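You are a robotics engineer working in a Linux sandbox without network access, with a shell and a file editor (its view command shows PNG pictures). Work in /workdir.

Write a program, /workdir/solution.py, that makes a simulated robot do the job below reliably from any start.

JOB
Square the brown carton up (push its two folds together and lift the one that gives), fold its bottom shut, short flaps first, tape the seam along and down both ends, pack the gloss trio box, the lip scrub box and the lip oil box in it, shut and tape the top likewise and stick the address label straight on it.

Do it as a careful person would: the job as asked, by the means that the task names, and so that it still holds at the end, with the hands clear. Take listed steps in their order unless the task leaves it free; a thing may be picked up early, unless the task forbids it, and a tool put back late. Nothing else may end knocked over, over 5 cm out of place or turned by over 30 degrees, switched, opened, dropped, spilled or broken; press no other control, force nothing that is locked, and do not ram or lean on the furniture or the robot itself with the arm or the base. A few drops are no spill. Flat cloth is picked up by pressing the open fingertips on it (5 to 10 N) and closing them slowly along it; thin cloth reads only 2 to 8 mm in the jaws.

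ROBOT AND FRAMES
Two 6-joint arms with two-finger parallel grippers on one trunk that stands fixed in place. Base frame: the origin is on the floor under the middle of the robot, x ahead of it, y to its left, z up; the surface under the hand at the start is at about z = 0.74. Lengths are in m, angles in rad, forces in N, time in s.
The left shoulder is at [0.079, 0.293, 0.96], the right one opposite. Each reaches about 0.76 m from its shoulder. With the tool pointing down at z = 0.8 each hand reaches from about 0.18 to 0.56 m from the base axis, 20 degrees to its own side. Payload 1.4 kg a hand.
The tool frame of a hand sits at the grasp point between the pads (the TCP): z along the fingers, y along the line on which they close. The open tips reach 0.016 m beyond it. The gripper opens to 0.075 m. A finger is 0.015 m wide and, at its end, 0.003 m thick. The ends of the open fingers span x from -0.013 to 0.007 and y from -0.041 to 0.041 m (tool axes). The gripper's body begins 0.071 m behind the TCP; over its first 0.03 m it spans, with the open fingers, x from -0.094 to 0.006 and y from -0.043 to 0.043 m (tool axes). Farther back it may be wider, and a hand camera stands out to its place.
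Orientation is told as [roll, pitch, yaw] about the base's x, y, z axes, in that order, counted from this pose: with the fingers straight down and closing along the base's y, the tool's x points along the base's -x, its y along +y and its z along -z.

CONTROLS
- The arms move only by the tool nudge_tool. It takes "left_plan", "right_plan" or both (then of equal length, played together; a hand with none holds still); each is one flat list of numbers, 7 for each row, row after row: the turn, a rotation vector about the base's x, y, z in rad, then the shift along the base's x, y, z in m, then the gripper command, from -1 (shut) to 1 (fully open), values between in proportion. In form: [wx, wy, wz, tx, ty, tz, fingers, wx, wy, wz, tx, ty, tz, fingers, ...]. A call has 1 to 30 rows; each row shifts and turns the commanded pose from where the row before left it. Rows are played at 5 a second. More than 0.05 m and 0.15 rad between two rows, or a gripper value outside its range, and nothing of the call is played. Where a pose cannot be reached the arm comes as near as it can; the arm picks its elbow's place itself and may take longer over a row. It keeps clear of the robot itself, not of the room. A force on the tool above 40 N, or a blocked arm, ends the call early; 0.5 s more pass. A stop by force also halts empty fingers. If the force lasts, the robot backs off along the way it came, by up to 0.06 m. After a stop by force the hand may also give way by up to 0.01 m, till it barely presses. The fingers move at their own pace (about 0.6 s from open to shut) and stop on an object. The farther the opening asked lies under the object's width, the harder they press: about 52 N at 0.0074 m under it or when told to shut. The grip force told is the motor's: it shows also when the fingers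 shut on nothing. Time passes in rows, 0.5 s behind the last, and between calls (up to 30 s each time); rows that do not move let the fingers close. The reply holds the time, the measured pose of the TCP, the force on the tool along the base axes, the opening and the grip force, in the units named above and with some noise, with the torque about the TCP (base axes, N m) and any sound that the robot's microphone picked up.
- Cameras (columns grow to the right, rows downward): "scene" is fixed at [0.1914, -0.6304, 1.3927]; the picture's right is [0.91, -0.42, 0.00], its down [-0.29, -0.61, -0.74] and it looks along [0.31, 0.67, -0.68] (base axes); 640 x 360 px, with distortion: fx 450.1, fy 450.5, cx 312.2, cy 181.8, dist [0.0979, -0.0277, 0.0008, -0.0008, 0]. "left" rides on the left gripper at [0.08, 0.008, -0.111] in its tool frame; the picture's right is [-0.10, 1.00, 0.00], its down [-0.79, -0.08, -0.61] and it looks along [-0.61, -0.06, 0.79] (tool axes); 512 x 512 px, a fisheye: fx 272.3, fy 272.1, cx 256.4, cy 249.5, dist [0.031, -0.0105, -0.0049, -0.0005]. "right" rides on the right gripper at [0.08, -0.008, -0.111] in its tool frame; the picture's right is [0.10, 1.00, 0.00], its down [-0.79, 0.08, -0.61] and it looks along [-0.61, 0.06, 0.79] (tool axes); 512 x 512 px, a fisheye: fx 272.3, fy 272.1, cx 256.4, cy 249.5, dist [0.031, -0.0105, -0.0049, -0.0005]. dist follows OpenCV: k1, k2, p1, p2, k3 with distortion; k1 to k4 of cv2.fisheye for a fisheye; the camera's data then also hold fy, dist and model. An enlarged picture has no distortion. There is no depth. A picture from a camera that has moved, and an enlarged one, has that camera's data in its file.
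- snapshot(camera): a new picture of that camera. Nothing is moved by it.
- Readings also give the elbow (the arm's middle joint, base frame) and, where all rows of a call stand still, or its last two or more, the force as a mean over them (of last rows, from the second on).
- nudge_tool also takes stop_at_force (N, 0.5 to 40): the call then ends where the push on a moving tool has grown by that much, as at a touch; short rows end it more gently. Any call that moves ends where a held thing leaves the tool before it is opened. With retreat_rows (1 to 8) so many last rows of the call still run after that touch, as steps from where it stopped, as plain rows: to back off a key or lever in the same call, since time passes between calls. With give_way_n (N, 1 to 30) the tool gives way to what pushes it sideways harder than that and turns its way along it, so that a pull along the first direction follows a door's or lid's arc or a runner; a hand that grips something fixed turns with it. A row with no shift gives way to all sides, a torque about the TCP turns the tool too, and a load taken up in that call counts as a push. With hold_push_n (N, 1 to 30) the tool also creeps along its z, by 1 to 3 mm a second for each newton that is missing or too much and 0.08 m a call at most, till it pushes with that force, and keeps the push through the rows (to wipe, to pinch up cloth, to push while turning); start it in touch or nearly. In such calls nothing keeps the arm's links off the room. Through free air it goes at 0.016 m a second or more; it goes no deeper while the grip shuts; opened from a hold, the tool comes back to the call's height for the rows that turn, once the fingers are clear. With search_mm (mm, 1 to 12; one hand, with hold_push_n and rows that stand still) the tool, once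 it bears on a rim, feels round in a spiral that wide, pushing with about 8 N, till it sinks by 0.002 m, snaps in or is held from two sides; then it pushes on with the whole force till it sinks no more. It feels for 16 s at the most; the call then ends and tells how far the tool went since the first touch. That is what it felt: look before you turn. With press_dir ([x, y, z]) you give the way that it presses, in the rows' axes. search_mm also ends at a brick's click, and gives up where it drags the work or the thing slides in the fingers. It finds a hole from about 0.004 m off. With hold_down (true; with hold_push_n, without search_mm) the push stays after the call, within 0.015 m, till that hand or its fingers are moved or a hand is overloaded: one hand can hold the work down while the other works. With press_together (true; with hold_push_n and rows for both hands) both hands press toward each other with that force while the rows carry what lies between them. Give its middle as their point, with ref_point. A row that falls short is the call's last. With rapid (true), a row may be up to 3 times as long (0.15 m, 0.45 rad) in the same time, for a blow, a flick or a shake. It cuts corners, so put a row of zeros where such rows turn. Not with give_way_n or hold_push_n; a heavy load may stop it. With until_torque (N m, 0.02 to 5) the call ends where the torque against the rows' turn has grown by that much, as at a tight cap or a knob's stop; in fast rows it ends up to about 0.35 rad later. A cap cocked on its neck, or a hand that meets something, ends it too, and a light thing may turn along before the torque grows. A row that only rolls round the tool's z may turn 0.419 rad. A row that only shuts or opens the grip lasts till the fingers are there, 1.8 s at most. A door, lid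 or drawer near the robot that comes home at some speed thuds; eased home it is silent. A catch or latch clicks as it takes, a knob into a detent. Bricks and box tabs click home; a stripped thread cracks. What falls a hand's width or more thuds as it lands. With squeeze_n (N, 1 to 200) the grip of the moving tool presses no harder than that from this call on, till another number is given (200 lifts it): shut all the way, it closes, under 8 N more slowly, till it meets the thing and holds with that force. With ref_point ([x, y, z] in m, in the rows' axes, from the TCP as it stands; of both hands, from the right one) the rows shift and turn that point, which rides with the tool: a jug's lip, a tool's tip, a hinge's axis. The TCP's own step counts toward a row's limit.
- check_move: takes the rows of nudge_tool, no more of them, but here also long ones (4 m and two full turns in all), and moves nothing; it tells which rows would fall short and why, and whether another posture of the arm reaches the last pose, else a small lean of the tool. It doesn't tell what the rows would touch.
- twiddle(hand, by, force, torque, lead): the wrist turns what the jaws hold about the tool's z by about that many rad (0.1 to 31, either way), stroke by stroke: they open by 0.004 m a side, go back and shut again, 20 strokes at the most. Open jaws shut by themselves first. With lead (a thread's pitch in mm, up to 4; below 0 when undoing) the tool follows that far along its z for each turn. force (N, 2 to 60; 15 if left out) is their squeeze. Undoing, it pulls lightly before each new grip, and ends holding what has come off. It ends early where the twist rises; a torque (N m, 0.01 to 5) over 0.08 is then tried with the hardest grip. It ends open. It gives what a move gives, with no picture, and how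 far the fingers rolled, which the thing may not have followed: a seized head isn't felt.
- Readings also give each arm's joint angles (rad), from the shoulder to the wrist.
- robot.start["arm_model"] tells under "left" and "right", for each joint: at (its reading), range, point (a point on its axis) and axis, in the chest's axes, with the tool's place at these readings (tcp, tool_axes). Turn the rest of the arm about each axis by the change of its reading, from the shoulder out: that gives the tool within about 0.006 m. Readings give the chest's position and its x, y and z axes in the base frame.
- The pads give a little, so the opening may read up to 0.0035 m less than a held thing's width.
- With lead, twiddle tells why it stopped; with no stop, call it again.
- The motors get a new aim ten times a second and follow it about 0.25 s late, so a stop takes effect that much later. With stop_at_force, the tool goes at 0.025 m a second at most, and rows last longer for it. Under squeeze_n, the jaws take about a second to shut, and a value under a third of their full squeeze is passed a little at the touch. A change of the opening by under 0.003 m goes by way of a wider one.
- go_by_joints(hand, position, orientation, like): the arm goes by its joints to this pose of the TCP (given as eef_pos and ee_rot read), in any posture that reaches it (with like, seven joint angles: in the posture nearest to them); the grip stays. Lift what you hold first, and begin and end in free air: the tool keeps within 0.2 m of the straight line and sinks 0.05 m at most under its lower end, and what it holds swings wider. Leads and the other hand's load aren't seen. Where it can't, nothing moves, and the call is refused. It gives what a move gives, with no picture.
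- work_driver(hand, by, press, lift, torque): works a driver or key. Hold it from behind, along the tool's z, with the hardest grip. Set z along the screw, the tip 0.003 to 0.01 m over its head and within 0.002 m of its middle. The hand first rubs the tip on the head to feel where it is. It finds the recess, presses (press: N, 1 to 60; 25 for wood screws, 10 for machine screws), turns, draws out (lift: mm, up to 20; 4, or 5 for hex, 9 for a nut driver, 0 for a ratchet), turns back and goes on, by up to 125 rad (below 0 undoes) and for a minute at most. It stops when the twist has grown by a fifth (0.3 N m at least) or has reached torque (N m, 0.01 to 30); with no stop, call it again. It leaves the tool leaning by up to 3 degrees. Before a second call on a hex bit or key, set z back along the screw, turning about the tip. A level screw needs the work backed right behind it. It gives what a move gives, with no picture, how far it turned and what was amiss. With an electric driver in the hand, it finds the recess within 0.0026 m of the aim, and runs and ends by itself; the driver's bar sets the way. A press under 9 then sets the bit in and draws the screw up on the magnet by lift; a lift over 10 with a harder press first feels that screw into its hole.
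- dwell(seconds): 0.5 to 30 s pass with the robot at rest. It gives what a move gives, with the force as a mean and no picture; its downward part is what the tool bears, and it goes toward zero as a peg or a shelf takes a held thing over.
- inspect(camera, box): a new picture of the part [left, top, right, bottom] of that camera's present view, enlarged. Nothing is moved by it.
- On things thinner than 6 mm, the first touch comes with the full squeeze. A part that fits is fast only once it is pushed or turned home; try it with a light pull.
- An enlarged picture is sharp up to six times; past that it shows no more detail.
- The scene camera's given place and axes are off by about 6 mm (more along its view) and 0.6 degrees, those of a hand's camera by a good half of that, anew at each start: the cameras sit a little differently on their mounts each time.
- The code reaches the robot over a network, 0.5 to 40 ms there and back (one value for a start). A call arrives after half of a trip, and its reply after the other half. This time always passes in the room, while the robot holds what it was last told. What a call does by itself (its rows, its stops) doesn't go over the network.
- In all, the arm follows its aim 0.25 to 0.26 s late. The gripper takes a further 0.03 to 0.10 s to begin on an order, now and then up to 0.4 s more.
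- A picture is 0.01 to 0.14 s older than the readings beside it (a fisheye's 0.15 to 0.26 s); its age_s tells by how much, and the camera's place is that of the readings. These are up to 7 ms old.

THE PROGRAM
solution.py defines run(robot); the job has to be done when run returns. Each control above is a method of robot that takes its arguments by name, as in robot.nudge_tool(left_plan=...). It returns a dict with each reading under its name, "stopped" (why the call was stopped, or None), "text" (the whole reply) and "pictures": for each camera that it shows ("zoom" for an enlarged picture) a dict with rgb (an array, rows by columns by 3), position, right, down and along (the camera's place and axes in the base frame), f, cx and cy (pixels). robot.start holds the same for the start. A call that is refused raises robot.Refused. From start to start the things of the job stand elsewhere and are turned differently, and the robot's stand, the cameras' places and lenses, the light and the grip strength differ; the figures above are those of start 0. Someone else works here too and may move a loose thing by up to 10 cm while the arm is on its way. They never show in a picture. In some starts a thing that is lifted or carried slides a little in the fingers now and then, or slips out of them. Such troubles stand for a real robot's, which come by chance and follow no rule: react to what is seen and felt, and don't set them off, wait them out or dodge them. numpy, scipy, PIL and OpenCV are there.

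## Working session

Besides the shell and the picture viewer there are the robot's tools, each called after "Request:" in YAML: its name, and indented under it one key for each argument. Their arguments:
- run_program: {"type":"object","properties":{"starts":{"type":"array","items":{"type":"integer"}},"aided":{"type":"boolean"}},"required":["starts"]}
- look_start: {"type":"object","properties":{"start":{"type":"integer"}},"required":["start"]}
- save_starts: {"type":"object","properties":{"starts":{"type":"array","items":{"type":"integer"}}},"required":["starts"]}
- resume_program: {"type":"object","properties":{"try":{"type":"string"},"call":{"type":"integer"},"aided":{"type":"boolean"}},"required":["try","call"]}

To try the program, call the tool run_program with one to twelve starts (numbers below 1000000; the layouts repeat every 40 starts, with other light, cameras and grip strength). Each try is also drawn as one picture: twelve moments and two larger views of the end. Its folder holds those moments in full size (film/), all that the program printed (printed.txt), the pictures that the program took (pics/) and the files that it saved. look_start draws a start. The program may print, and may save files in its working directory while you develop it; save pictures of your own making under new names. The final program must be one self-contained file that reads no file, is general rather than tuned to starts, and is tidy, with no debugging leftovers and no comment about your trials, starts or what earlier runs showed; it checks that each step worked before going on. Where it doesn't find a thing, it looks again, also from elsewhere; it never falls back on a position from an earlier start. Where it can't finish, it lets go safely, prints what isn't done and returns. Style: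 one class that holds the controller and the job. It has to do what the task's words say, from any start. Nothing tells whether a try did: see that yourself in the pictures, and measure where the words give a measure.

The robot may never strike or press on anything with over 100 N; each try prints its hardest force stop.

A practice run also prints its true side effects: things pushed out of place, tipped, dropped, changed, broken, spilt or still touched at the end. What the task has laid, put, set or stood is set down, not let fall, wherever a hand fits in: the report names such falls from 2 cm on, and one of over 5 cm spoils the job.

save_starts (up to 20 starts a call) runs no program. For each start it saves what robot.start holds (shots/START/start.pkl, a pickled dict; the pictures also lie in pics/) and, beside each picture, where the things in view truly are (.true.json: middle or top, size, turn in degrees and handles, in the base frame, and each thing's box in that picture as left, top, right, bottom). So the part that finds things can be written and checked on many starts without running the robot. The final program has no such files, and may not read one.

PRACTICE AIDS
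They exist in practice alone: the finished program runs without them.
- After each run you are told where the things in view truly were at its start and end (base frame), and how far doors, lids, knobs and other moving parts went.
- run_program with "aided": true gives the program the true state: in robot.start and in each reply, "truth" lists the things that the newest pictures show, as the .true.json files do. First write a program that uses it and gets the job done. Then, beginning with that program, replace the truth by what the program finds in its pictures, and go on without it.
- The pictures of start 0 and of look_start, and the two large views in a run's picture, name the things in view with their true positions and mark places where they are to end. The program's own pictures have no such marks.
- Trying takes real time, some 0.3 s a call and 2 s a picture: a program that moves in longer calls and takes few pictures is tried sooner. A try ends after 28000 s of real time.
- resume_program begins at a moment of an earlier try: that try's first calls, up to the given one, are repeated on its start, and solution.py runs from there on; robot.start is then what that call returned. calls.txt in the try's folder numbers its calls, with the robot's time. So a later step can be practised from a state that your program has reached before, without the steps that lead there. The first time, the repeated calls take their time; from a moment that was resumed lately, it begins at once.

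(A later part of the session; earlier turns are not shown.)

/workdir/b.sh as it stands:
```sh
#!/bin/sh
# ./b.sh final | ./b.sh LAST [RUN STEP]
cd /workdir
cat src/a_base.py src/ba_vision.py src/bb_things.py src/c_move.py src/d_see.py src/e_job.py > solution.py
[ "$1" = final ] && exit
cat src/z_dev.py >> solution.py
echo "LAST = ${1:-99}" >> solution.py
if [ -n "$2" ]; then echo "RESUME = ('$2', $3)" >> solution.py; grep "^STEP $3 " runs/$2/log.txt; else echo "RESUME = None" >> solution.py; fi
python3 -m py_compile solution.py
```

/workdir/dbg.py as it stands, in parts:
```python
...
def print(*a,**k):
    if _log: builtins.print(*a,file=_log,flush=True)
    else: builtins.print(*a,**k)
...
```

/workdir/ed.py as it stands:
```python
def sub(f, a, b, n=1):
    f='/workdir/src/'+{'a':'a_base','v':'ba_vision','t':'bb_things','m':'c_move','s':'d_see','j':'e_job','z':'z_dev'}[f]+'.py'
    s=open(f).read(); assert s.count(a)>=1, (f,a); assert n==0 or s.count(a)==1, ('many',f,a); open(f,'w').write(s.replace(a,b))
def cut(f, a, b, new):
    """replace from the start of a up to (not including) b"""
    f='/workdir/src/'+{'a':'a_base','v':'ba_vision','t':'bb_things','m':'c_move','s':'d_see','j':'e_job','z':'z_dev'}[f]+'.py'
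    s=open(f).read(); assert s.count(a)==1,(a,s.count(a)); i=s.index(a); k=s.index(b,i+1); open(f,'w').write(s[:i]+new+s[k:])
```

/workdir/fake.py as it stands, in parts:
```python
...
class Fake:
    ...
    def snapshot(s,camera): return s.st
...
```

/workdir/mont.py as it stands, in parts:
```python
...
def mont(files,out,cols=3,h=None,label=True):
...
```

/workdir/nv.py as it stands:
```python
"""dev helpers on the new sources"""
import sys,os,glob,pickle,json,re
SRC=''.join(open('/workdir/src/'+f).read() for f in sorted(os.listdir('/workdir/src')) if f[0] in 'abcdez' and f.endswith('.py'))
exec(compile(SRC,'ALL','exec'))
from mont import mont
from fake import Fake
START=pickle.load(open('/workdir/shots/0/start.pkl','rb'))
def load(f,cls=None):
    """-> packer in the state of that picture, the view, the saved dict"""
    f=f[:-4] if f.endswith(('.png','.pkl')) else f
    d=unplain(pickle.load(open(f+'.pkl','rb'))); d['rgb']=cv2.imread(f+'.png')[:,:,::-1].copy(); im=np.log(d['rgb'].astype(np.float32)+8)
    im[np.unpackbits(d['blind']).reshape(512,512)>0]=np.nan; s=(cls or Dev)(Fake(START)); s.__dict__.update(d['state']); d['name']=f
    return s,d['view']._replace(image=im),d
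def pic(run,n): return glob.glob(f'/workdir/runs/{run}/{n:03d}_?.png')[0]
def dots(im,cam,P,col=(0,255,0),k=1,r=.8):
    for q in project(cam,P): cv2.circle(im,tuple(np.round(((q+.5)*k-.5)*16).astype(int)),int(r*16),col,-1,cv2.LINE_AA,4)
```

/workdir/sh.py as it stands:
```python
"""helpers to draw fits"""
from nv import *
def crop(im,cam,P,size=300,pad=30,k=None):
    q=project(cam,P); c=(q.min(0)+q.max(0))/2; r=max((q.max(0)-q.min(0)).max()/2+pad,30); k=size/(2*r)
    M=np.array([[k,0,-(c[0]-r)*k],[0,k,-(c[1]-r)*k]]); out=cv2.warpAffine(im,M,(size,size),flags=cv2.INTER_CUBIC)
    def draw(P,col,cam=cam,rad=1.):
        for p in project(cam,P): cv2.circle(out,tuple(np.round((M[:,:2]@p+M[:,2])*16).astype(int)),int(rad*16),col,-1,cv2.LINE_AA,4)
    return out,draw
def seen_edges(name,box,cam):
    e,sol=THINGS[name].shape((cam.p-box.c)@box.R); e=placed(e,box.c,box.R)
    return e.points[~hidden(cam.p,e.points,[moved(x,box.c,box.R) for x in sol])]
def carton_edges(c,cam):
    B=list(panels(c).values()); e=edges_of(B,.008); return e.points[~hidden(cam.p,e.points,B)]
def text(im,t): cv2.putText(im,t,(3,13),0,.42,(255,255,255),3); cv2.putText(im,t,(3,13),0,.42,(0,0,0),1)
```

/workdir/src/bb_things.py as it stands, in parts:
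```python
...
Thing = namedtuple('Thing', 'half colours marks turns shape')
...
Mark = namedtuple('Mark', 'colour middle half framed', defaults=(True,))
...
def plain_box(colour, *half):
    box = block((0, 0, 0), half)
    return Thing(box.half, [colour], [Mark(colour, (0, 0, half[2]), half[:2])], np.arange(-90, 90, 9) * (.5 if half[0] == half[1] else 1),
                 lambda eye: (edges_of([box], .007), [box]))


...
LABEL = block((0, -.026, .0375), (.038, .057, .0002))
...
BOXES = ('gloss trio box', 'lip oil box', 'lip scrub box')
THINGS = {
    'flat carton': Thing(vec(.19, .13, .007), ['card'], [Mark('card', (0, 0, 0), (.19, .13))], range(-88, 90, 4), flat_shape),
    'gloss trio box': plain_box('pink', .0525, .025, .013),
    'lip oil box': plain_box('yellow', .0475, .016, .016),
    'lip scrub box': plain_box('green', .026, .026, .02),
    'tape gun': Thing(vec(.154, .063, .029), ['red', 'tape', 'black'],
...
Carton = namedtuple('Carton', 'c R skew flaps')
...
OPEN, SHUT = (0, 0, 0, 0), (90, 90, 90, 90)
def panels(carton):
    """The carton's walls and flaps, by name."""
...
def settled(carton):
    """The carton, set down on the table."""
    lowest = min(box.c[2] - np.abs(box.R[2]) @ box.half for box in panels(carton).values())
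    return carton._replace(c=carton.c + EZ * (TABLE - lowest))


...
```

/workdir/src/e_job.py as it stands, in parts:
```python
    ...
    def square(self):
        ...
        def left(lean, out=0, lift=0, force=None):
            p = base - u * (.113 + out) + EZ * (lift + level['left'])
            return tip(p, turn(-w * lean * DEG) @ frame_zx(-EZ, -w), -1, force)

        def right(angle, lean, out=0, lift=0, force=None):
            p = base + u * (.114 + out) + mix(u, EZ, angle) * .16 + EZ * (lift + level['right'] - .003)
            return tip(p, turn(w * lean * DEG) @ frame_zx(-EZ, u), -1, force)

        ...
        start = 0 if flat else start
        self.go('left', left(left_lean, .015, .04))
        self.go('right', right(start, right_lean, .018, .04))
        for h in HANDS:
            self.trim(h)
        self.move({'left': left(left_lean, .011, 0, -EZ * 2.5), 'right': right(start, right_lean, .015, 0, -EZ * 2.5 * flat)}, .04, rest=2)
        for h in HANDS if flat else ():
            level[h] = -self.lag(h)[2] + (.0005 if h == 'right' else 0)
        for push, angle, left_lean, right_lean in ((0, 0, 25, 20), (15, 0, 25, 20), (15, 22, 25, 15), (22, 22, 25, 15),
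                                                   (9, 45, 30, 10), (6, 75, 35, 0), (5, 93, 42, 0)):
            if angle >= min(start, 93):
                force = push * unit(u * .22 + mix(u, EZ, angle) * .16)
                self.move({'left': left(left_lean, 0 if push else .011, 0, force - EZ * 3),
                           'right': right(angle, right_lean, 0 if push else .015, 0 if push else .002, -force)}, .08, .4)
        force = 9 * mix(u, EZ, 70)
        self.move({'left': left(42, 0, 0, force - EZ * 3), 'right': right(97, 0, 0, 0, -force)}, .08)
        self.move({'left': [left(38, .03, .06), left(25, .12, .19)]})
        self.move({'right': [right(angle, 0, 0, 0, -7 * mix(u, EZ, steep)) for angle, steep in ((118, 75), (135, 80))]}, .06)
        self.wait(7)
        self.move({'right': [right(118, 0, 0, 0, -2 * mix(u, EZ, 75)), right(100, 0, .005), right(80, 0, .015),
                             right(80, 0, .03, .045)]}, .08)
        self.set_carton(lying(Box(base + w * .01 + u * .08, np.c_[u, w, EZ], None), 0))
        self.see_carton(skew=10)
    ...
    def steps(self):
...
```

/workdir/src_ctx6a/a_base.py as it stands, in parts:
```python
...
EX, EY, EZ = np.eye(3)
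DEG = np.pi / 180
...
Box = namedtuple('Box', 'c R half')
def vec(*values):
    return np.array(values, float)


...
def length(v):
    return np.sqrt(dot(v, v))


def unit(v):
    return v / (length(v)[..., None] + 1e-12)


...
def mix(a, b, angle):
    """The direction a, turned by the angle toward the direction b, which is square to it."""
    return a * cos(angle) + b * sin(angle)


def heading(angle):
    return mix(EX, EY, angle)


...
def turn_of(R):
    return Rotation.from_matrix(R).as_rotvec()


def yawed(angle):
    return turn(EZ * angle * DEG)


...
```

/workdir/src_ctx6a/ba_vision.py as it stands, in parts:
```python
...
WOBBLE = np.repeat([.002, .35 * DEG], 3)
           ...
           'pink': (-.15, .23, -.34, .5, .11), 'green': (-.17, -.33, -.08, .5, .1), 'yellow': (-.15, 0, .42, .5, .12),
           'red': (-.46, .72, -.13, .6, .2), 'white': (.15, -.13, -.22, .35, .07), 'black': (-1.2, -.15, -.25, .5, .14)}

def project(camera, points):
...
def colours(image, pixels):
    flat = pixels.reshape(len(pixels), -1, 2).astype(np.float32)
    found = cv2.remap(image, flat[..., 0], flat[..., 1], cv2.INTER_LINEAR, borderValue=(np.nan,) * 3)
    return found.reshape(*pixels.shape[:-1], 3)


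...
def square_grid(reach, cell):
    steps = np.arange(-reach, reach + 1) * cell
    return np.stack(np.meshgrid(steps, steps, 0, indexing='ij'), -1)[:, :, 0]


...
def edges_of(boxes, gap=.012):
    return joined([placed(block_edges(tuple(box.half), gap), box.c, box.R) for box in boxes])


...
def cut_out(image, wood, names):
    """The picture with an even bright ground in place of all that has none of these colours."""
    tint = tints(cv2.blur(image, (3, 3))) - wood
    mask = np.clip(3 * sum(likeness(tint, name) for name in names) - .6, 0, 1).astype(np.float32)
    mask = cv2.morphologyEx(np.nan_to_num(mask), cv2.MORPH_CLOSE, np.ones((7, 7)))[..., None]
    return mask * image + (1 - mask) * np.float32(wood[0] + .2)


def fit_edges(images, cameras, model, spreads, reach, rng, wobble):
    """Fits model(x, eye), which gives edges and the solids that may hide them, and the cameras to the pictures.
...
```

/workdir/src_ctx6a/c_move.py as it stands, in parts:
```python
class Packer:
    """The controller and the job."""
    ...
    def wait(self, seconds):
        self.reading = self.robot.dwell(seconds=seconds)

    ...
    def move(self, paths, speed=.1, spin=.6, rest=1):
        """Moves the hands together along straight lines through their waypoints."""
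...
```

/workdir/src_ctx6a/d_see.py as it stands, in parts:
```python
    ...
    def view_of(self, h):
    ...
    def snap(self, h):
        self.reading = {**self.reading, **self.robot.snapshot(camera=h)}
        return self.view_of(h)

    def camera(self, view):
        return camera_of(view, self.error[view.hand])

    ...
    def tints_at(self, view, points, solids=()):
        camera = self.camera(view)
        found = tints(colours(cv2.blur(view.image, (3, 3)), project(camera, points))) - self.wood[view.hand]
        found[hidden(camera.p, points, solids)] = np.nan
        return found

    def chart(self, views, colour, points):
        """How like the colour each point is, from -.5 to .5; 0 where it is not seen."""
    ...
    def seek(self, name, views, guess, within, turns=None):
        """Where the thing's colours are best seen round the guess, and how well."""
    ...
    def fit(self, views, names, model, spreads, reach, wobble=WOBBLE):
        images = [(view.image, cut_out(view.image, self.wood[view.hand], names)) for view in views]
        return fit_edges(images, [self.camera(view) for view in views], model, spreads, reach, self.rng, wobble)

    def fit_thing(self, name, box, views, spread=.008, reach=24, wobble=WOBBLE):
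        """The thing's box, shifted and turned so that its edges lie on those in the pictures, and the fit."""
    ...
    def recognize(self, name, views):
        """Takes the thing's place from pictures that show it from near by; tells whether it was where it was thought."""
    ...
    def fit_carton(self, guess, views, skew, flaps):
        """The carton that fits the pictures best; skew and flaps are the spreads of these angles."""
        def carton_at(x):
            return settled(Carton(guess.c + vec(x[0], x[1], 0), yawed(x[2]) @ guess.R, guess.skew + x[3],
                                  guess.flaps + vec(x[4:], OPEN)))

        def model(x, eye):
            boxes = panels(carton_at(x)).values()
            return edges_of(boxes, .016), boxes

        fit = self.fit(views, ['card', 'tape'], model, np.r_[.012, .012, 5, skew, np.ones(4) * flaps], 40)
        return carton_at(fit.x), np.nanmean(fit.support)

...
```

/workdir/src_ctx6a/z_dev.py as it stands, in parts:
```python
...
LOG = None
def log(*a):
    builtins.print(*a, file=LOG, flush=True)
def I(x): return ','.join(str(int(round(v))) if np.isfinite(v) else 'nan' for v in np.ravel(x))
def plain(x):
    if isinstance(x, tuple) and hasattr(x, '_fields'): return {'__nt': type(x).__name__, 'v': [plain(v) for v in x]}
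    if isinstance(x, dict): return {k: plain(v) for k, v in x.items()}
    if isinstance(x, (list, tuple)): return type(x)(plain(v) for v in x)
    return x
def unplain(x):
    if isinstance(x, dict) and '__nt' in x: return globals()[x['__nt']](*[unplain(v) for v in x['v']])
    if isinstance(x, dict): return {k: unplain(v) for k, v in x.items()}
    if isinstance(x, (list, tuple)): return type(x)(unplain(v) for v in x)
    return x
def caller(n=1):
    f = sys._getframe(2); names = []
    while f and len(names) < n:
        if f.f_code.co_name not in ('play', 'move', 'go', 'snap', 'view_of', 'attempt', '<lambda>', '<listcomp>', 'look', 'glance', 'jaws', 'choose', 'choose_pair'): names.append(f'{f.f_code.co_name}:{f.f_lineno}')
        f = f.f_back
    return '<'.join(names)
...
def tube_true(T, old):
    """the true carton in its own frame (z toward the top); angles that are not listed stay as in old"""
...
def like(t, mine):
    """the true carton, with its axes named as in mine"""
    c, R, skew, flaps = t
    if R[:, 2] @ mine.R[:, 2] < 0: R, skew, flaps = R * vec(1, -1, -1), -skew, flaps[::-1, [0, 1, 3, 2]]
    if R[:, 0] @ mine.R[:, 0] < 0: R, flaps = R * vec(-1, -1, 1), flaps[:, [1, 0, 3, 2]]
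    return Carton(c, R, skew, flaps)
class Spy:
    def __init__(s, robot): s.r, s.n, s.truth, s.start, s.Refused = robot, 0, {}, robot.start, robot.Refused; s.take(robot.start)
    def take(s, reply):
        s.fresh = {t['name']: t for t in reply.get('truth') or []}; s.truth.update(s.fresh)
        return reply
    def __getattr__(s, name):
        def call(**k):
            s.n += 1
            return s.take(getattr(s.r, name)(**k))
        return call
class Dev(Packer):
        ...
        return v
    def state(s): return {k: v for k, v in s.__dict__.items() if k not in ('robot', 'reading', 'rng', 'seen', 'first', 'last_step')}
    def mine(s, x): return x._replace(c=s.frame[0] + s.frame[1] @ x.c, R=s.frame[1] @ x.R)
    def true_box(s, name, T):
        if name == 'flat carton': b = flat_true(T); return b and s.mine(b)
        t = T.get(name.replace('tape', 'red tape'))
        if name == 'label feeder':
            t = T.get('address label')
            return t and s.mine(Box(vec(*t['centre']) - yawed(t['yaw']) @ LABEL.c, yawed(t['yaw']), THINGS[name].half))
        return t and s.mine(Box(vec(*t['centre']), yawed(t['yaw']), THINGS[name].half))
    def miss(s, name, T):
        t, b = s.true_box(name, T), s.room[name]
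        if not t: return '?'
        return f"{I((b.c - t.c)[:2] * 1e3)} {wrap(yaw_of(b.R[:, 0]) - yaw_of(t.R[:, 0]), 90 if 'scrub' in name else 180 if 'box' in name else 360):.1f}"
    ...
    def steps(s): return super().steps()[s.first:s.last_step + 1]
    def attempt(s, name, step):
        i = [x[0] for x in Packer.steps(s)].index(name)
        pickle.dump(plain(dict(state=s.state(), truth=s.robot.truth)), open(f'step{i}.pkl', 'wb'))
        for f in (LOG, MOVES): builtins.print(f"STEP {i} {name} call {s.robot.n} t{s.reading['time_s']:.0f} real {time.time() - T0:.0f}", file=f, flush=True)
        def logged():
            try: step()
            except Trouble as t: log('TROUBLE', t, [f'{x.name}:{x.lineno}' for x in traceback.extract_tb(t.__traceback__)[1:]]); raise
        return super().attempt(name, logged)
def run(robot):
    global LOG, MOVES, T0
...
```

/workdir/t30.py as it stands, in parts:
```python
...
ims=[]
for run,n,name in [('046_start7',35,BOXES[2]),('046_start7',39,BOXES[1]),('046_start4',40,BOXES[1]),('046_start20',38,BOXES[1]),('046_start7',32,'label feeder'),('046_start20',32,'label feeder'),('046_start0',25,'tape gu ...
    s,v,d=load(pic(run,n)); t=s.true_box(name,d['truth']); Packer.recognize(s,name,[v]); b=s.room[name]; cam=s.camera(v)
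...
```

View /workdir/v/m.png

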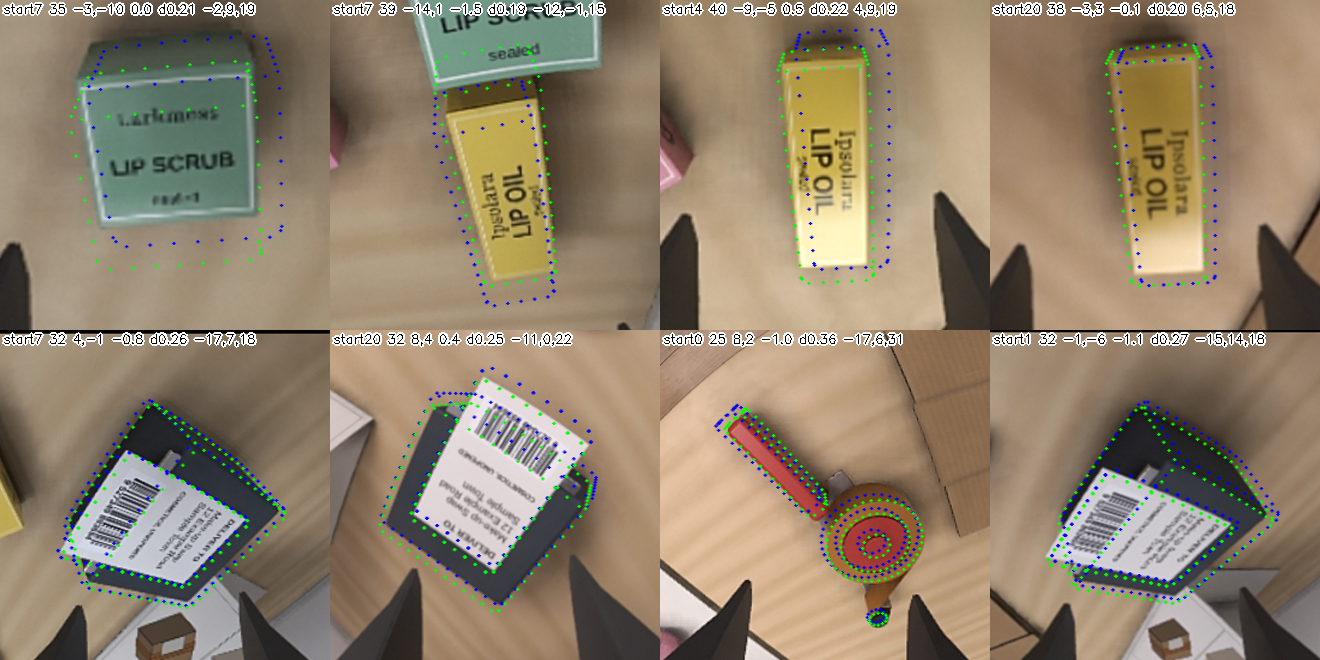

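```bash
cd /workdir; grep -n "pick:\|set_down\|put:" runs/046_start7/moves.txt | head -16 | cut -c1-170; cat > t31.py <<'EOF'
from sh import *
for run in ('046_start7','046_start4','046_start20','046_start0'):
  for f in sorted(glob.glob(f'runs/{run}/0[2-4]?_l.png')):
    s,v,d=load(f)
    if not d['where'].startswith(('pick','locate')): continue
    for name in BOXES:
        if name not in d['fresh'] or name not in s.room: continue
        t=s.true_box(name,d['truth']); cam=s.camera(v)
        if length(project(cam,t.c)-256)>110 or length(cam.p-t.c)>.3: continue
        fits=[Packer.fit_thing(s,name,t,[v],1e-6,30,np.repeat([.012,.2*DEG],3))[1] for _ in range(3)]; fit=max(fits,key=lambda f:np.nanmean(f.support))
        print(f[5:-4],d['where'][:8],name[:9],I((fit.cameras[0].p-cam.p)*1e3),round(np.nanmean(fit.support),2),I(v.q/DEG))
EOF
OMP_NUM_THREADS=1 python3 t31.py
```

```text
46:78 t181 pick:1147<shift_box:1224 l:360,126,841 lag2,-1,-7 F4,-3,1 w75 q-34,31,98,52,91,34 bw=178
47:80 t182 pick:1157<shift_box:1224 l:354,113,801 lag5,0,-2 F-1,2,2 w75 q-36,36,100,46,91,32 bw=178
48:81 t184 pick:1159<shift_box:1224 l:359,111,766 lag-1,2,-2 F0,1,3 w75 q-36,40,102,39,90,32 bw=178
49:82 t186 pick:1160<shift_box:1224 l:360,111,766 lag-1,2,-2 F0,0,6 w52 q-36,40,102,39,90,32 bw=178
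50:83 t189 pick:1165<shift_box:1224 l:358,113,819 lag1,0,5 F0,0,-4 w52 q-36,35,97,50,90,32 bw=178
51:84 t192 put:1187<shift_box:1228 l:336,341,830 lag4,-1,-6 F5,0,-1 w52 q9,20,116,44,89,-1 bw=178
52:85 t194 set_down:1176<put:1188 l:339,341,786 lag0,-1,-2 F0,0,1 w52 q9,27,119,35,89,0 bw=178
53:86 t197 set_down:1180<put:1188 l:337,340,764 lag3,0,0 F1,0,7 w52 q8,30,120,31,89,0 bw=178
54:87 t198 set_down:1183<put:1188 l:337,340,764 lag3,0,0 F0,0,7 w52 q8,30,120,31,89,0 bw=178
55:88 t200 set_down:1184<put:1188 l:338,340,764 lag3,0,0 F0,0,2 w68 q9,30,120,31,89,0 bw=178
56:89 t202 put:1189<shift_box:1228 l:338,340,832 lag2,0,2 F0,0,-3 w68 q8,22,114,46,89,0 bw=178
59:94 t214 pick:1147<shift_box:1224 l:476,123,842 lag3,2,-8 F0,-2,4 w75 q-19,27,107,13,104,18 
60:96 t215 pick:1157<shift_box:1224 l:481,125,802 lag1,0,-3 F1,0,4 w75 q-19,33,110,5,103,18 
61:97 t217 pick:1159<shift_box:1224 l:480,126,764 lag1,-1,0 F0,-1,2 w75 q-19,38,111,-2,103,18 
62:98 t219 pick:1160<shift_box:1224 l:481,126,764 lag1,-1,0 F-1,-1,5 w30 q-19,38,111,-2,102,18 
63:99 t222 pick:1165<shift_box:1224 l:479,126,815 lag2,-2,9 F0,1,-3 w30 q-19,31,108,10,103,18 
046_start7/033_l locate:1 gloss tri 3,-5,13 0.64 -42,37,105,54,70,36
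046_start7/033_l locate:1 lip scrub -3,7,5 0.52 -42,37,105,54,70,36
046_start7/034_l locate:1 lip scrub 0,0,14 0.54 -43,39,90,54,85,29
046_start7/035_l pick:114 lip scrub 2,10,25 0.43 -33,30,98,52,94,33
046_start7/037_l locate:1 lip oil b -3,1,18 0.55 -38,48,75,53,76,42
046_start4/033_l locate:1 gloss tri 4,-1,10 0.64 -25,44,89,64,81,60
046_start4/035_l pick:114 lip scrub -1,-10,25 0.51 -12,52,62,66,92,-89
046_start4/036_l locate:1 gloss tri 2,14,22 0.54 -4,24,118,41,80,95
046_start4/040_l pick:114 lip oil b 10,5,16 0.56 -19,42,79,59,91,92
046_start20/033_l locate:1 gloss tri 2,-3,7 0.7 -30,45,81,71,94,-15
046_start20/033_l locate:1 lip oil b -1,-2,12 0.57 -30,45,81,71,94,-15
046_start20/034_l pick:114 gloss tri -1,1,12 0.57 -42,22,111,47,89,28
046_start20/035_l locate:1 gloss tri 3,-5,9 0.55 -32,41,92,62,78,20
046_start20/035_l locate:1 lip oil b 0,0,0 0.0 -32,41,92,62,78,20
046_start20/036_l locate:1 lip scrub -2,-5,12 0.57 -23,42,92,49,66,21
046_start20/037_l locate:1 lip oil b -1,-1,16 0.48 -52,53,67,63,68,34
046_start20/038_l pick:114 lip oil b 3,-3,11 0.59 -41,39,86,57,88,93
046_start20/039_l locate:1 gloss tri 7,5,7 0.34 -12,35,102,56,77,28
046_start20/039_l locate:1 lip oil b 5,-4,17 0.56 -12,35,102,56,77,28
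046_start20/039_l locate:1 lip scrub -9,7,41 0.37 -12,35,102,56,77,28
046_start0/027_l locate:1 gloss tri -1,-2,5 0.72 -34,48,79,74,78,43
046_start0/028_l pick:114 gloss tri -7,4,22 0.45 -23,19,115,46,89,56
046_start0/030_l locate:1 lip scrub -5,-4,12 0.53 12,44,76,49,92,24
046_start0/033_l locate:1 lip oil b -6,0,14 0.57 7,7,129,27,88,28
046_start0/033_l locate:1 lip scrub -3,0,7 0.52 7,7,129,27,88,28
```

```bash
cd /workdir; cat > t32.py <<'EOF'
from sh import *
ims=[]
for run in ('046_start1','046_start4','046_start7','046_start20','046_start0'):
    s,_,d=load(pic(run,25)); st=unplain(pickle.load(open(f'runs/{run}/step1.pkl','rb'))); s.__dict__.update(st['state']); T=st['truth']
    views=[load(pic(run,n))[1] for n in range(1,25)]; t=s.true_box('label feeder',T)
    P=square_grid(45,.003)@t.R.T+t.c+EZ*.0375
    row=[((s.chart(views,c,P)+.5)*255).clip(0,255).astype(np.uint8) for c in ('white','black')]
    best=min(views,key=lambda v:-unit(s.camera(v).p-t.c)[2] if np.isfinite(s.tints_at(v,t.c[None,None]+EZ*.037)).all() else 9)
    rgb=(np.exp(np.nan_to_num(colours(best.image,project(s.camera(best),P))))-8).clip(0,255).astype(np.uint8)[:,:,::-1]
    ims.append(cv2.resize(np.hstack([rgb]+[cv2.cvtColor(r,cv2.COLOR_GRAY2BGR) for r in row]),None,fx=2,fy=2))
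    lab=square_grid(8,.004)@t.R.T+t.c+t.R@LABEL.c; blk=np.array([[t.c+t.R@vec(x,y,.037) for x in (-.05,.05) for y in (-.02,0,.02,.04)]])
    f=lambda P:np.nanmedian(np.concatenate([s.tints_at(v,P).reshape(-1,3) for v in views]),0).round(2)
    print(run,f(lab),f(blk),sum(np.isfinite(s.tints_at(v,t.c[None,None]+EZ*.037)).all() for v in views))
mont(ims,'v/m.png',2)
EOF
OMP_NUM_THREADS=1 python3 t32.py
```

```text
046_start1 [ 0.25 -0.13 -0.22] [-0.81 -0.19 -0.29] 5
046_start4 [ 0.24 -0.13 -0.23] [-0.52 -0.13 -0.25] 4
046_start7 [ 0.25 -0.13 -0.23] [-0.63 -0.17 -0.28] 4
046_start20 [ 0.25 -0.13 -0.23] [-0.68 -0.12 -0.22] 3
046_start0 [ 0.28 -0.13 -0.23] [-0.73 -0.15 -0.28] 5
```

View /workdir/v/m.png

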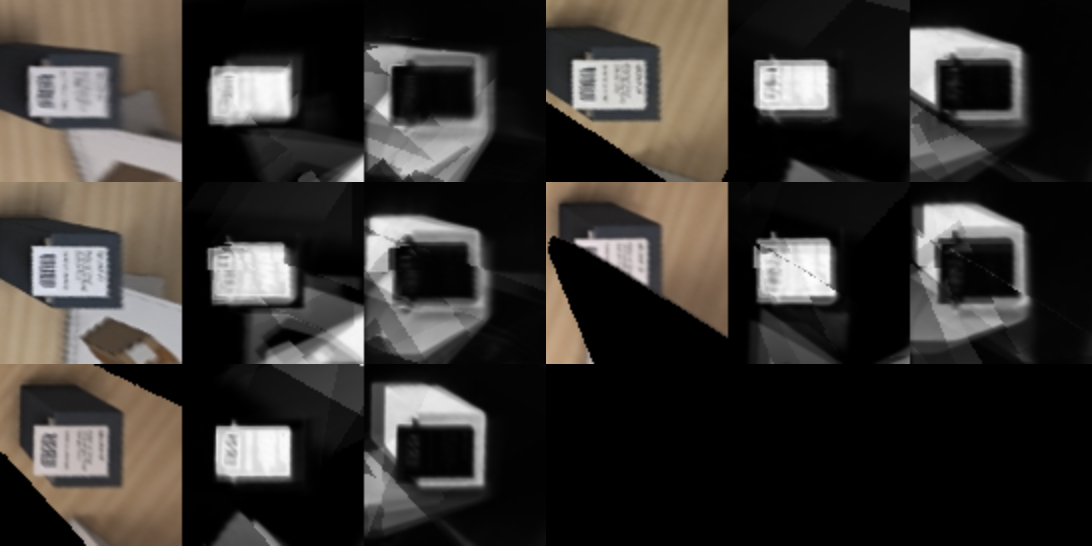

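```bash
cd /workdir; python3 - <<'EOF'
from ed import *
sub('v',"'white': (.15, -.13, -.22, .35, .07), 'black': (-1.2, -.15, -.25, .5, .14)","'white': (.2, -.13, -.22, .35, .07), 'black': (-.9, -.15, -.26, .6, .12)")
sub('t',"""    return Thing(box.half, [colour], [Mark(colour, (0, 0, half[2]), half[:2])], np.arange(-90, 90, 9) * (.5 if half[0] == half[1] else 1),
                 lambda eye: (edges_of([box], .007), [box]))""","""    return Thing(box.half, [colour], [Mark(colour, (0, 0, z), half[:2]) for z in (half[2], -half[2])],
                 np.arange(-90, 90, 9) * (.5 if half[0] == half[1] else 1), lambda eye: (edges_of([box], .007), [box]))""")
EOF
cat > t33.py <<'EOF'
from sh import *
runs=sorted(glob.glob('runs/'+sys.argv[1]+'_*'))
for run in runs:
    run=run[5:]; st=unplain(pickle.load(open(f'runs/{run}/step1.pkl','rb'))); s,_,d=load(pic(run,25)); s.__dict__.update(st['state']); T=st['truth']
    views=[load(pic(run,n))[1] for n in range(1,25)]; out=[]
    for name in (*BOXES,'label feeder','tape gun'):
        guess=Box(s.table_top.c+EZ*THINGS[name].half[2],s.table_top.R@yawed(-90),THINGS[name].half)
        s.room[name],sc=s.seek(name,views,guess,.7); out.append(f'{sc:.2f} {s.miss(name,T)}')
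    print(run,' | '.join(out)); out=[]
    for f in sorted(glob.glob(f'runs/{run}/0[2-4]?_l.png')):
        s,v,d=load(f)
        if not d['where'].startswith(('pick','locate')): continue
        cam=s.camera(v); names=[n for n in BOXES if n in d['fresh'] and n in s.room]
        if not names: continue
        name=min(names,key=lambda n:length(project(cam,s.room[n].c)-(256,170)))
        if length(cam.p-s.room[name].c)>.3: continue
        b0=s.room[name]; s.room[name],sc=s.seek(name,[v],b0,.13); a=s.miss(name,d['truth']); s.room[name]=b0; Packer.recognize(s,name,[v])
        print('    ',f[-9:-4],d['where'][:4],name[4:8],f'{sc:.2f}',a,'->',s.miss(name,d['truth']),f'{s.support:.2f}')
EOF
OMP_NUM_THREADS=1 python3 t33.py 046
```

```text
046_start0 0.60 3,1 -2.8 | 0.39 -6,-2 -3.8 | 0.52 -3,-2 1.7 | 0.37 -10,2 1.2 | 0.64 -1,5 2.2
     027_l loca s tr 0.70 3,1 -2.8 -> 2,2 -0.1 0.70
     028_l pick s tr 0.58 6,2 -0.1 -> 5,-2 -0.1 0.47
     029_l loca s tr 0.65 2,2 0.3 -> 1,2 -0.1 0.68
     030_l loca scru 0.55 -3,2 -2.8 -> 3,4 -1.6 0.50
     031_l loca oil  0.44 -2,-2 -3.8 -> 2,-3 -1.0 0.58
     032_l pick oil  0.56 1,1 -1.0 -> 5,0 -0.3 0.52
     033_l loca oil  0.47 -2,0 -0.2 -> 4,0 -1.1 0.50
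046_start1 0.53 -2,-2 1.0 | 0.36 -8,-6 9.0 | 0.43 -10,-1 2.0 | 0.29 -7,-2 3.0 | 0.62 2,1 -1.0
     032_l loca s tr 0.17 29,-107 -71.0 -> -10,2 1.0 0.10
     033_l loca scru 0.63 -3,-1 2.0 -> -2,-3 -0.8 0.38
     034_l loca s tr 0.60 -6,-2 1.0 -> -3,-5 -0.4 0.56
     035_l pick s tr 0.64 -2,-5 -0.4 -> 4,-5 0.1 0.51
     036_l loca s tr 0.66 -4,-3 0.2 -> -1,-5 -0.8 0.51
     037_l loca oil  0.40 -4,-2 -9.0 -> -1,-3 -0.3 0.37
046_start10 0.63 3,-2 0.9 | 0.42 -1,1 3.9 | 0.48 -10,-6 -7.6 | 0.35 -16,4 0.9 | 0.63 -3,-1 -4.1
     033_l loca s tr 0.66 -5,2 0.9 -> -7,1 -0.7 0.72
     034_l pick s tr 0.50 -3,5 -0.7 -> -3,-2 -0.4 0.54
     035_l loca s tr 0.68 -4,3 0.8 -> -2,1 0.0 0.71
     036_l loca oil  0.46 -1,1 -5.1 -> -1,1 -1.1 0.66
     037_l pick oil  0.32 -1,5 -1.1 -> -3,-2 -1.1 0.36
     038_l loca oil  0.54 -3,2 0.5 -> -1,2 -0.4 0.49
     039_l loca scru 0.45 -3,-2 -7.6 -> 3,-1 -1.3 0.37
046_start20 0.61 1,3 -2.9 | 0.37 2,-1 -1.9 | 0.50 -4,2 -9.4 | 0.29 -17,1 1.1 | 0.61 0,3 -1.9
     032_l loca scru 0.14 15,-76 31.1 -> -12,2 -0.4 0.08
     033_l loca s tr 0.75 -3,3 -2.9 -> -3,3 -0.2 0.65
     034_l pick s tr 0.58 -3,3 -0.2 -> 1,-2 -0.6 0.39
     035_l loca s tr 0.72 -2,5 -0.4 -> -3,6 -1.1 0.57
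     036_l loca scru 0.58 -4,2 4.1 -> 2,5 0.8 0.46
     037_l loca oil  0.42 -2,3 -1.9 -> 1,3 -0.3 0.48
     038_l pick oil  0.37 1,7 -0.2 -> -3,3 -0.0 0.50
     039_l loca oil  0.57 -5,6 -0.5 -> -3,5 -0.9 0.43
     042_l loca s tr 0.16 44,-115 -1.1 -> -3,6 -1.1 0.04
046_start4 0.58 0,1 -5.1 | 0.38 -5,-4 -1.1 | 0.43 -3,0 -1.6 | 0.31 -21,4 2.9 | 0.60 -1,2 -0.1
     033_l loca s tr 0.64 -4,1 -5.1 -> -4,1 -0.0 0.58
     034_l loca scru 0.58 1,0 2.9 -> 0,-1 -0.1 0.38
     035_l pick scru 0.58 0,-1 -0.1 -> 0,3 0.7 0.33
     036_l loca scru 0.62 -2,2 -0.9 -> -2,2 0.5 0.31
     037_l loca oil  0.44 2,0 -1.1 -> 3,-3 -0.2 0.55
     038_l loca oil  0.42 -2,0 -4.2 -> -3,-2 -1.6 0.41
     039_l loca oil  0.42 0,6 -2.5 -> -2,4 0.3 0.49
     040_l pick oil  0.31 -5,8 0.3 -> -9,-5 0.5 0.31
     041_l loca oil  0.40 -1,-4 0.3 -> 1,-4 -0.7 0.47
     044_l loca s tr 0.00 -62,-115 -0.0 -> -4,1 -0.0 0.09
046_start7 0.65 -2,-3 -3.3 | 0.41 -1,1 -1.3 | 0.46 -3,1 7.7 | 0.30 -11,1 3.7 | 0.61 2,0 -1.3
     032_l loca oil  0.23 18,-11 -10.3 -> -5,1 -1.3 0.30
     033_l loca s tr 0.71 -2,5 -3.3 -> -3,5 -0.1 0.56
     034_l loca scru 0.65 1,1 3.2 -> 0,1 -0.4 0.39
     035_l pick scru 0.54 -8,5 4.1 -> -3,-10 0.0 0.32
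     036_l loca scru 0.72 -2,4 -6.2 -> -2,2 -0.2 0.30
     037_l loca oil  0.56 -1,1 -1.3 -> 1,-2 -1.0 0.43
     038_l pick oil  0.56 -3,2 -1.0 -> 4,-3 -0.3 0.53
     039_l loca oil  0.52 -8,2 0.0 -> -3,3 -0.3 0.32
     042_l loca s tr 0.13 9,-123 -36.1 -> -3,5 -0.1 0.05
```

```bash
cd /workdir; cat > t34.py <<'EOF'
from sh import *
import time
for run,n in (('046_start1',47),('046_start7',47),('046_start0',41),('046_start20',47),('046_start4',49),('046_start0',39),('046_start4',47)):
    s,v2,d=load(pic(run,n)); _,v1,d1=load(pic(run,n-1)); t=like(s.mine(tube_true({**d1['fresh'],**d['fresh']},None)),s.carton); out=[]; t0=time.time()
    for k in range(6):
        c,sup=s.fit_carton(s.carton,[v1,v2],2 if abs(t.R[2,2])>.5 else 10,3); out.append(f'{sup:.2f} {I((c.c-t.c)[:2]*1e3)} {turn_of(c.R@t.R.T)[2]/DEG:.0f}')
    print(run,n,' | '.join(out),round((time.time()-t0)/6,1))
    if n==47 and run[-1] in '17':
        for v,dd in ((v1,d1),(v2,d)):
            cam=s.camera(v); im,draw=crop(dd['rgb'][:,:,::-1].copy(),cam,carton_edges(t,cam),400,10); draw(carton_edges(t,cam),(255,0,0)); draw(carton_edges(c,cam),(0,255,0)); globals().setdefault('ims',[]).append(im)
mont(ims,'v/m.png',4)
EOF
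OMP_NUM_THREADS=1 python3 t34.py
```

```text
046_start1 47 0.20 19,5 -3 | 0.22 20,2 -2 | 0.23 17,11 -5 | 0.23 17,10 -5 | 0.23 16,11 -5 | 0.23 17,10 -5 1.0
046_start7 47 0.35 8,2 -2 | 0.37 7,3 -1 | 0.36 7,3 -2 | 0.37 7,3 -1 | 0.37 7,3 -1 | 0.37 7,3 -1 1.0
046_start0 41 0.38 3,3 -0 | 0.39 3,3 -0 | 0.38 3,3 -0 | 0.38 4,3 -0 | 0.38 3,3 -0 | 0.39 4,3 -0 1.0
046_start20 47 0.37 2,2 1 | 0.37 2,2 1 | 0.37 2,2 1 | 0.37 2,2 1 | 0.36 2,2 1 | 0.37 2,2 1 1.0
046_start4 49 0.44 3,1 0 | 0.43 3,1 -0 | 0.44 3,1 0 | 0.44 3,1 0 | 0.44 3,1 0 | 0.44 3,1 0 1.5
046_start0 39 0.41 6,5 0 | 0.42 6,6 0 | 0.41 6,5 0 | 0.42 6,6 0 | 0.43 7,5 0 | 0.41 6,6 0 1.0
046_start4 47 0.40 2,3 0 | 0.40 2,3 0 | 0.40 2,3 0 | 0.40 2,3 0 | 0.41 2,4 0 | 0.40 2,3 0 0.9
```

View /workdir/v/m.png

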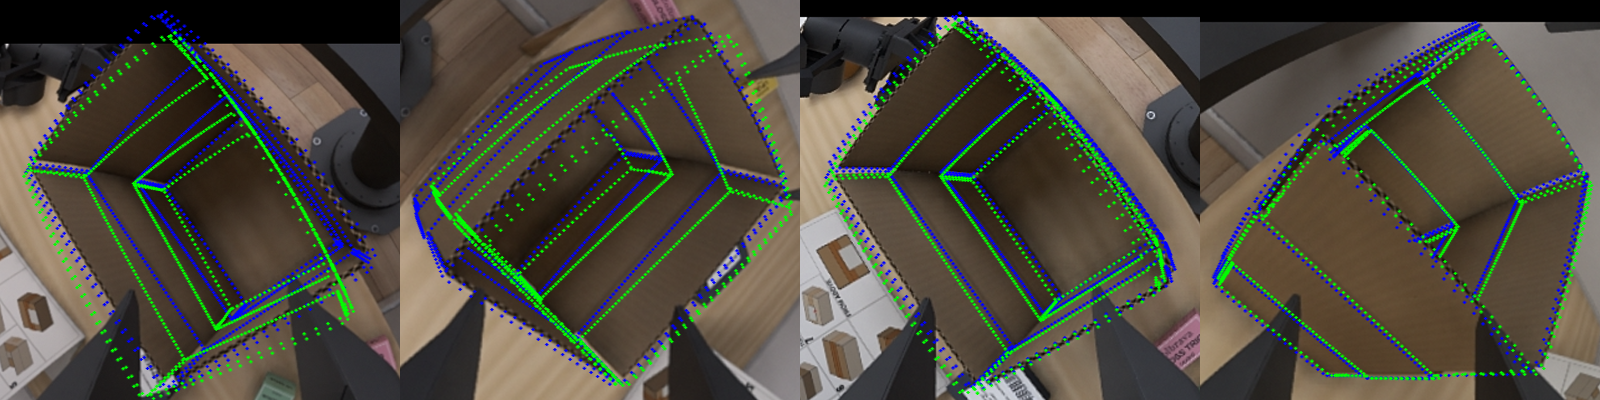

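```bash
cd /workdir; cat > t35.py <<'EOF'
from sh import *
import time
def fit_carton(self, guess, views, skew, flaps, reach, cut, sp):
    def carton_at(x):
        return settled(Carton(guess.c + vec(x[0], x[1], 0), yawed(x[2]) @ guess.R, guess.skew + x[3], guess.flaps + vec(x[4:], OPEN)))
    def model(x, eye):
        boxes = panels(carton_at(x)).values()
        return edges_of(boxes, .016), boxes
    images = [(v.image, cut_out(v.image, self.wood[v.hand], ['card','tape']) if cut else v.image) for v in views]
    fit=fit_edges(images, [self.camera(v) for v in views], model, np.r_[sp, sp, sp*400, skew, np.ones(4) * flaps], reach, self.rng, WOBBLE)
    return carton_at(fit.x), np.nanmean(fit.support)
cases=[]
for run,n in (('046_start1',47),('046_start7',47),('046_start0',41),('046_start20',47),('046_start0',39),('046_start4',47)):
    s,v2,d=load(pic(run,n)); _,v1,d1=load(pic(run,n-1)); t=like(s.mine(tube_true({**d1['fresh'],**d['fresh']},None)),s.carton); cases.append((s,[v1,v2],t))
for reach,cut,sp in eval(sys.argv[1]):
    out=[]; rng=np.random.default_rng(1)
    for s,V,t in cases:
        o=''
        for r in (.01,.015,.02,.025,.03,.04):
            g=t._replace(c=t.c+heading(rng.uniform(0,360))*r,R=yawed(rng.normal()*r*200)@t.R,skew=0)
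            c,sup=fit_carton(s,g,V,2 if abs(t.R[2,2])>.5 else 10,3,reach,cut,sp); o+='+' if length(c.c-t.c)<.011 and sup>.3 else '.'
        out.append(o)
    print(reach,cut,sp,*out,flush=True)
EOF
export OMP_NUM_THREADS=1; python3 t35.py "[(40,1,.012),(40,0,.012),(80,1,.02)]" & python3 t35.py "[(80,0,.02),(120,1,.025),(120,0,.025)]"; wait
```

```text
40 1 0.012 ...... ++++.+ ++++++ ++++++ ++++++ ++++++
80 0 0.02 ++++++ ++++++ ++++++ ++++++ ++++++ ++++++
40 0 0.012 ++++++ ++++++ ++++++ ++++++ ++++++ ++++++
120 1 0.025 ...... ++++++ ++++++ ++++++ ++++++ ++++++
80 1 0.02 ...... ++++++ ++++++ ++++++ ++++++ ++++++
120 0 0.025 ++++++ ++++++ ++++++ ++++++ ++++++ ++++++
```

```bash
cd /workdir; python3 - <<'EOF'
from ed import *
sub('s',"cut_out(view.image, self.wood[view.hand], names)) for view in views]","cut_out(view.image, self.wood[view.hand], names) if names else view.image) for view in views]")
sub('s',"self.fit(views, ['card', 'tape'], model, np.r_[.012, .012, 5, skew, np.ones(4) * flaps], 40)","self.fit(views, [], model, np.r_[.02, .02, 8, skew, np.ones(4) * flaps], 80)")
sub('j',"""        for push, angle, left_lean, right_lean in ((0, 0, 25, 20), (15, 0, 25, 20), (15, 22, 25, 15), (22, 22, 25, 15),
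                                                   (9, 45, 30, 10), (6, 75, 35, 0), (5, 93, 42, 0)):
            if angle >= min(start, 93):
                force = push * unit(u * .22 + mix(u, EZ, angle) * .16)
                self.move({'left': left(left_lean, 0 if push else .011, 0, force - EZ * 3),
                           'right': right(angle, right_lean, 0 if push else .015, 0 if push else .002, -force)}, .08, .4)
""","""        self.move({'right': right(start, right_lean, .015, .002)})
        base = base - u * .011
        self.move({'right': right(start, right_lean, -.002, .001, -u * 2)}, .04)
        for push, angle, left_lean, right_lean in ((15, 0, 25, 20), (15, 22, 25, 15), (22, 22, 25, 15), (9, 45, 30, 10),
                                                   (6, 75, 35, 0), (5, 93, 42, 0)):
            if angle >= min(start, 93):
                force = push * unit(u * .22 + mix(u, EZ, angle) * .16)
                self.move({'left': left(left_lean, 0, 0, force - EZ * 3), 'right': right(angle, right_lean, 0, 0, -force)}, .08, .4)
""")
sub('z',"""    def state(s):""","""    def snap(s, h):
        if TWICE:
            a = s.robot.snapshot(camera=h); p0 = np.array(s.reading[h + '_eef_pos']); s.wait(1.); b = s.robot.snapshot(camera=h)
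            A, B = [cv2.cvtColor(x['pictures'][h]['rgb'], cv2.COLOR_RGB2GRAY) for x in (a, b)]; P = cv2.goodFeaturesToTrack(A[:330], 60, .02, 15); Q = cv2.calcOpticalFlowPyrLK(A, B, P, None)[0]
            log('   twice', caller(2), 'flow', np.median((Q - P)[:, 0], 0).round(2), 'cam', ((np.array(b['pictures'][h]['position']) - a['pictures'][h]['position']) * 1e3).round(1), 'tcp', ((s.reading[h + '_eef_pos'] - p0) * 1e3).round(1), a['pictures'][h].get('age_s'))
            s.reading = {**s.reading, **b}; return s.view_of(h)
        return super().snap(h)
    def state(s):""")
sub('z',"class Spy:","TWICE = True\nclass Spy:")
sub('z',"""    def attempt(s, name, step):
        i = [x[0] for x in Packer.steps(s)].index(name)
        pickle.dump(plain(dict(state=s.state(), truth=s.robot.truth)), open(f'step{i}.pkl', 'wb'))
        for f in (LOG, MOVES): builtins.print(f"STEP {i} {name} call {s.robot.n} t{s.reading['time_s']:.0f} real {time.time() - T0:.0f}", file=f, flush=True)
""","""    def mark(s, i, name):
        pickle.dump(plain(dict(state=s.state(), truth=s.robot.truth)), open(f'step{i}.pkl', 'wb'))
        for f in (LOG, MOVES): builtins.print(f"STEP {i} {name} call {s.robot.n} t{s.reading['time_s']:.0f} real {time.time() - T0:.0f}", file=f, flush=True)
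    def attempt(s, name, step):
        i = [x[0] for x in Packer.steps(s)].index(name); s.mark(i, name)
""")
sub('z',"        return super().attempt(name, logged)\n","        r = super().attempt(name, logged)\n        if r and i == s.last_step: s.mark(i + 1, 'next')\n        return r\n")
EOF
./b.sh 6 046_start0 3; head -c 600 runs/046_start0/calls.txt; sed -n '124,127p' runs/046_start0/calls.txt | cut -c1-100
```

```text
STEP 3 stand the carton bottom up call 125 t285 real 529
1 4.1 s nudge_tool
2 6.2 s nudge_tool
3 6.2 s snapshot
4 9.0 s nudge_tool
5 9.0 s snapshot
6 12.0 s nudge_tool
7 12.0 s snapshot
8 14.4 s nudge_tool
9 14.4 s snapshot
10 16.6 s nudge_tool
11 20.0 s nudge_tool
12 20.0 s snapshot
13 22.6 s nudge_tool
14 22.6 s snapshot
15 25.6 s nudge_tool
16 25.6 s snapshot
17 27.8 s nudge_tool
18 27.8 s snapshot
19 29.6 s nudge_tool
20 37.2 s nudge_tool
21 37.2 s snapshot
22 40.2 s nudge_tool
23 40.2 s snapshot
24 43.2 s nudge_tool
25 43.2 s snapshot
26 45.9 s nudge_tool
27 45.9 s snapshot
28 51.3 s nudge_tool
29 51.4 s snapshot
30 54.2 s nudge_tool
31 54.2 s 124 284.7 s nudge_tool
125 284.8 s snapshot
126 290.7 s nudge_tool
127 297.6 s nudge_tool
```

Request:
resume_program:
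  try: "046_start0"
  call: 125
  aided: true

```text
start 0: the program ran to its end; ended at 723 s after 193 calls; force stops 0; side effects: none; picture: runs/047_start0/film.png
truly, at the start (base frame, m): brown carton middle [0.449, -0.05, 0.742], turned -96.0 degrees; gloss trio box middle [0.356, 0.224, 0.753], turned 102.0 degrees; brown carton inside top [0.404, -0.046, 0.823], turned -96.0 degrees; lip scrub box middle [0.492, 0.42, 0.76], turned 102.0 degrees; lip oil box middle [0.598, 0.069, 0.756], turned -23.0 degrees; address label middle [0.602, 0.258, 0.815], turned -55.0 degrees; brown carton left bottom flap middle [0.365, -0.012, 0.748], turned to 0.0 degrees (shut 90.0, open 0.0); brown carton front bottom flap middle [0.358, -0.042, 0.742], turned to 0.0 degrees (shut 90.0, open 0.0); brown carton back bottom flap middle [0.342, -0.201, 0.751], turned to 0.0 degrees (shut 90.0, open 0.0); brown carton left wall middle [0.452, -0.02, 0.748], turned to 2.0 degrees (shut 90.0, open 0.0); brown carton right bottom flap middle [0.343, -0.231, 0.745], turned to -0.0 degrees (shut 90.0, open 0.0); brown carton back wall middle [0.433, -0.21, 0.751], turned to 178.0 degrees (shut 90.0, open 0.0); brown carton right wall middle [0.43, -0.24, 0.745], turned to 2.0 degrees (shut 90.0, open 0.0); brown carton left top flap middle [0.539, -0.029, 0.748], turned to 0.0 degrees (shut 90.0, open 0.0); label feeder middle [0.623, 0.273, 0.777], turned -55.0 degrees; brown carton front top flap middle [0.54, -0.059, 0.742], turned to 0.0 degrees (shut 90.0, open 0.0)
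truly, at the end (base frame, m): brown carton middle [0.378, -0.107, 0.871], turned -33.0 degrees; gloss trio box middle [0.346, 0.272, 0.753], turned 174.0 degrees; brown carton inside top [0.422, -0.038, 0.916], turned -33.0 degrees; lip scrub box middle [0.492, 0.42, 0.76], turned 102.0 degrees; lip oil box middle [0.351, 0.372, 0.756], turned 14.0 degrees; address label middle [0.602, 0.258, 0.815], turned -55.0 degrees; brown carton left wall middle [0.331, 0.02, 0.871], turned to 87.7 degrees (shut 90.0, open 0.0); red tape gun middle [0.447, -0.426, 0.769], turned 50.0 degrees; brown carton left bottom flap middle [0.364, -0.003, 0.918], turned to 90.0 degrees (shut 90.0, open 0.0); brown carton back bottom flap middle [0.45, -0.007, 0.922], turned to 90.3 degrees (shut 90.0, open 0.0); brown carton back wall middle [0.472, 0.027, 0.871], turned to 92.3 degrees (shut 90.0, open 0.0); brown carton left top flap middle [0.331, 0.02, 0.784], turned to 0.4 degrees (shut 90.0, open 0.0); brown carton front bottom flap middle [0.4, -0.073, 0.922], turned to 90.2 degrees (shut 90.0, open 0.0); brown carton back top flap middle [0.472, 0.028, 0.78], turned to -0.8 degrees (shut 90.0, open 0.0); label feeder middle [0.623, 0.273, 0.777], turned -55.0 degrees; brown carton front top flap middle [0.379, -0.106, 0.78], turned to 2.1 degrees (shut 90.0, open 0.0)
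truly, parts that move: brown carton left bottom flap turns from 90 (shut) to 0 (open) degrees: 0 at the start, 0 to 137.2 on the way, 90 at the end; brown carton front bottom flap turns from 90 (shut) to 0 (open) degrees: 0 at the start, 0 to 90.3 on the way, 90.2 at the end; brown carton back bottom flap turns from 90 (shut) to 0 (open) degrees: 0 at the start, 0 to 90.3 on the way, 90.3 at the end; brown carton left wall turns from 90 (shut) to 0 (open) degrees: 2 at the start, 2 to 135 on the way, 87.7 at the end; brown carton right bottom flap turns from 90 (shut) to 0 (open) degrees: -0 at the start, -0 to 140.3 on the way, 90 at the end; brown carton back wall turns from 90 (shut) to 0 (open) degrees: 178 at the start, 45 to 178 on the way, 92.3 at the end; brown carton right wall turns from 90 (shut) to 0 (open) degrees: 2 at the start, 2 to 135 on the way, 87.7 at the end; brown carton left top flap turns from 90 (shut) to 0 (open) degrees: 0 at the start, -0.1 to 0.4 on the way, 0.4 at the end
```

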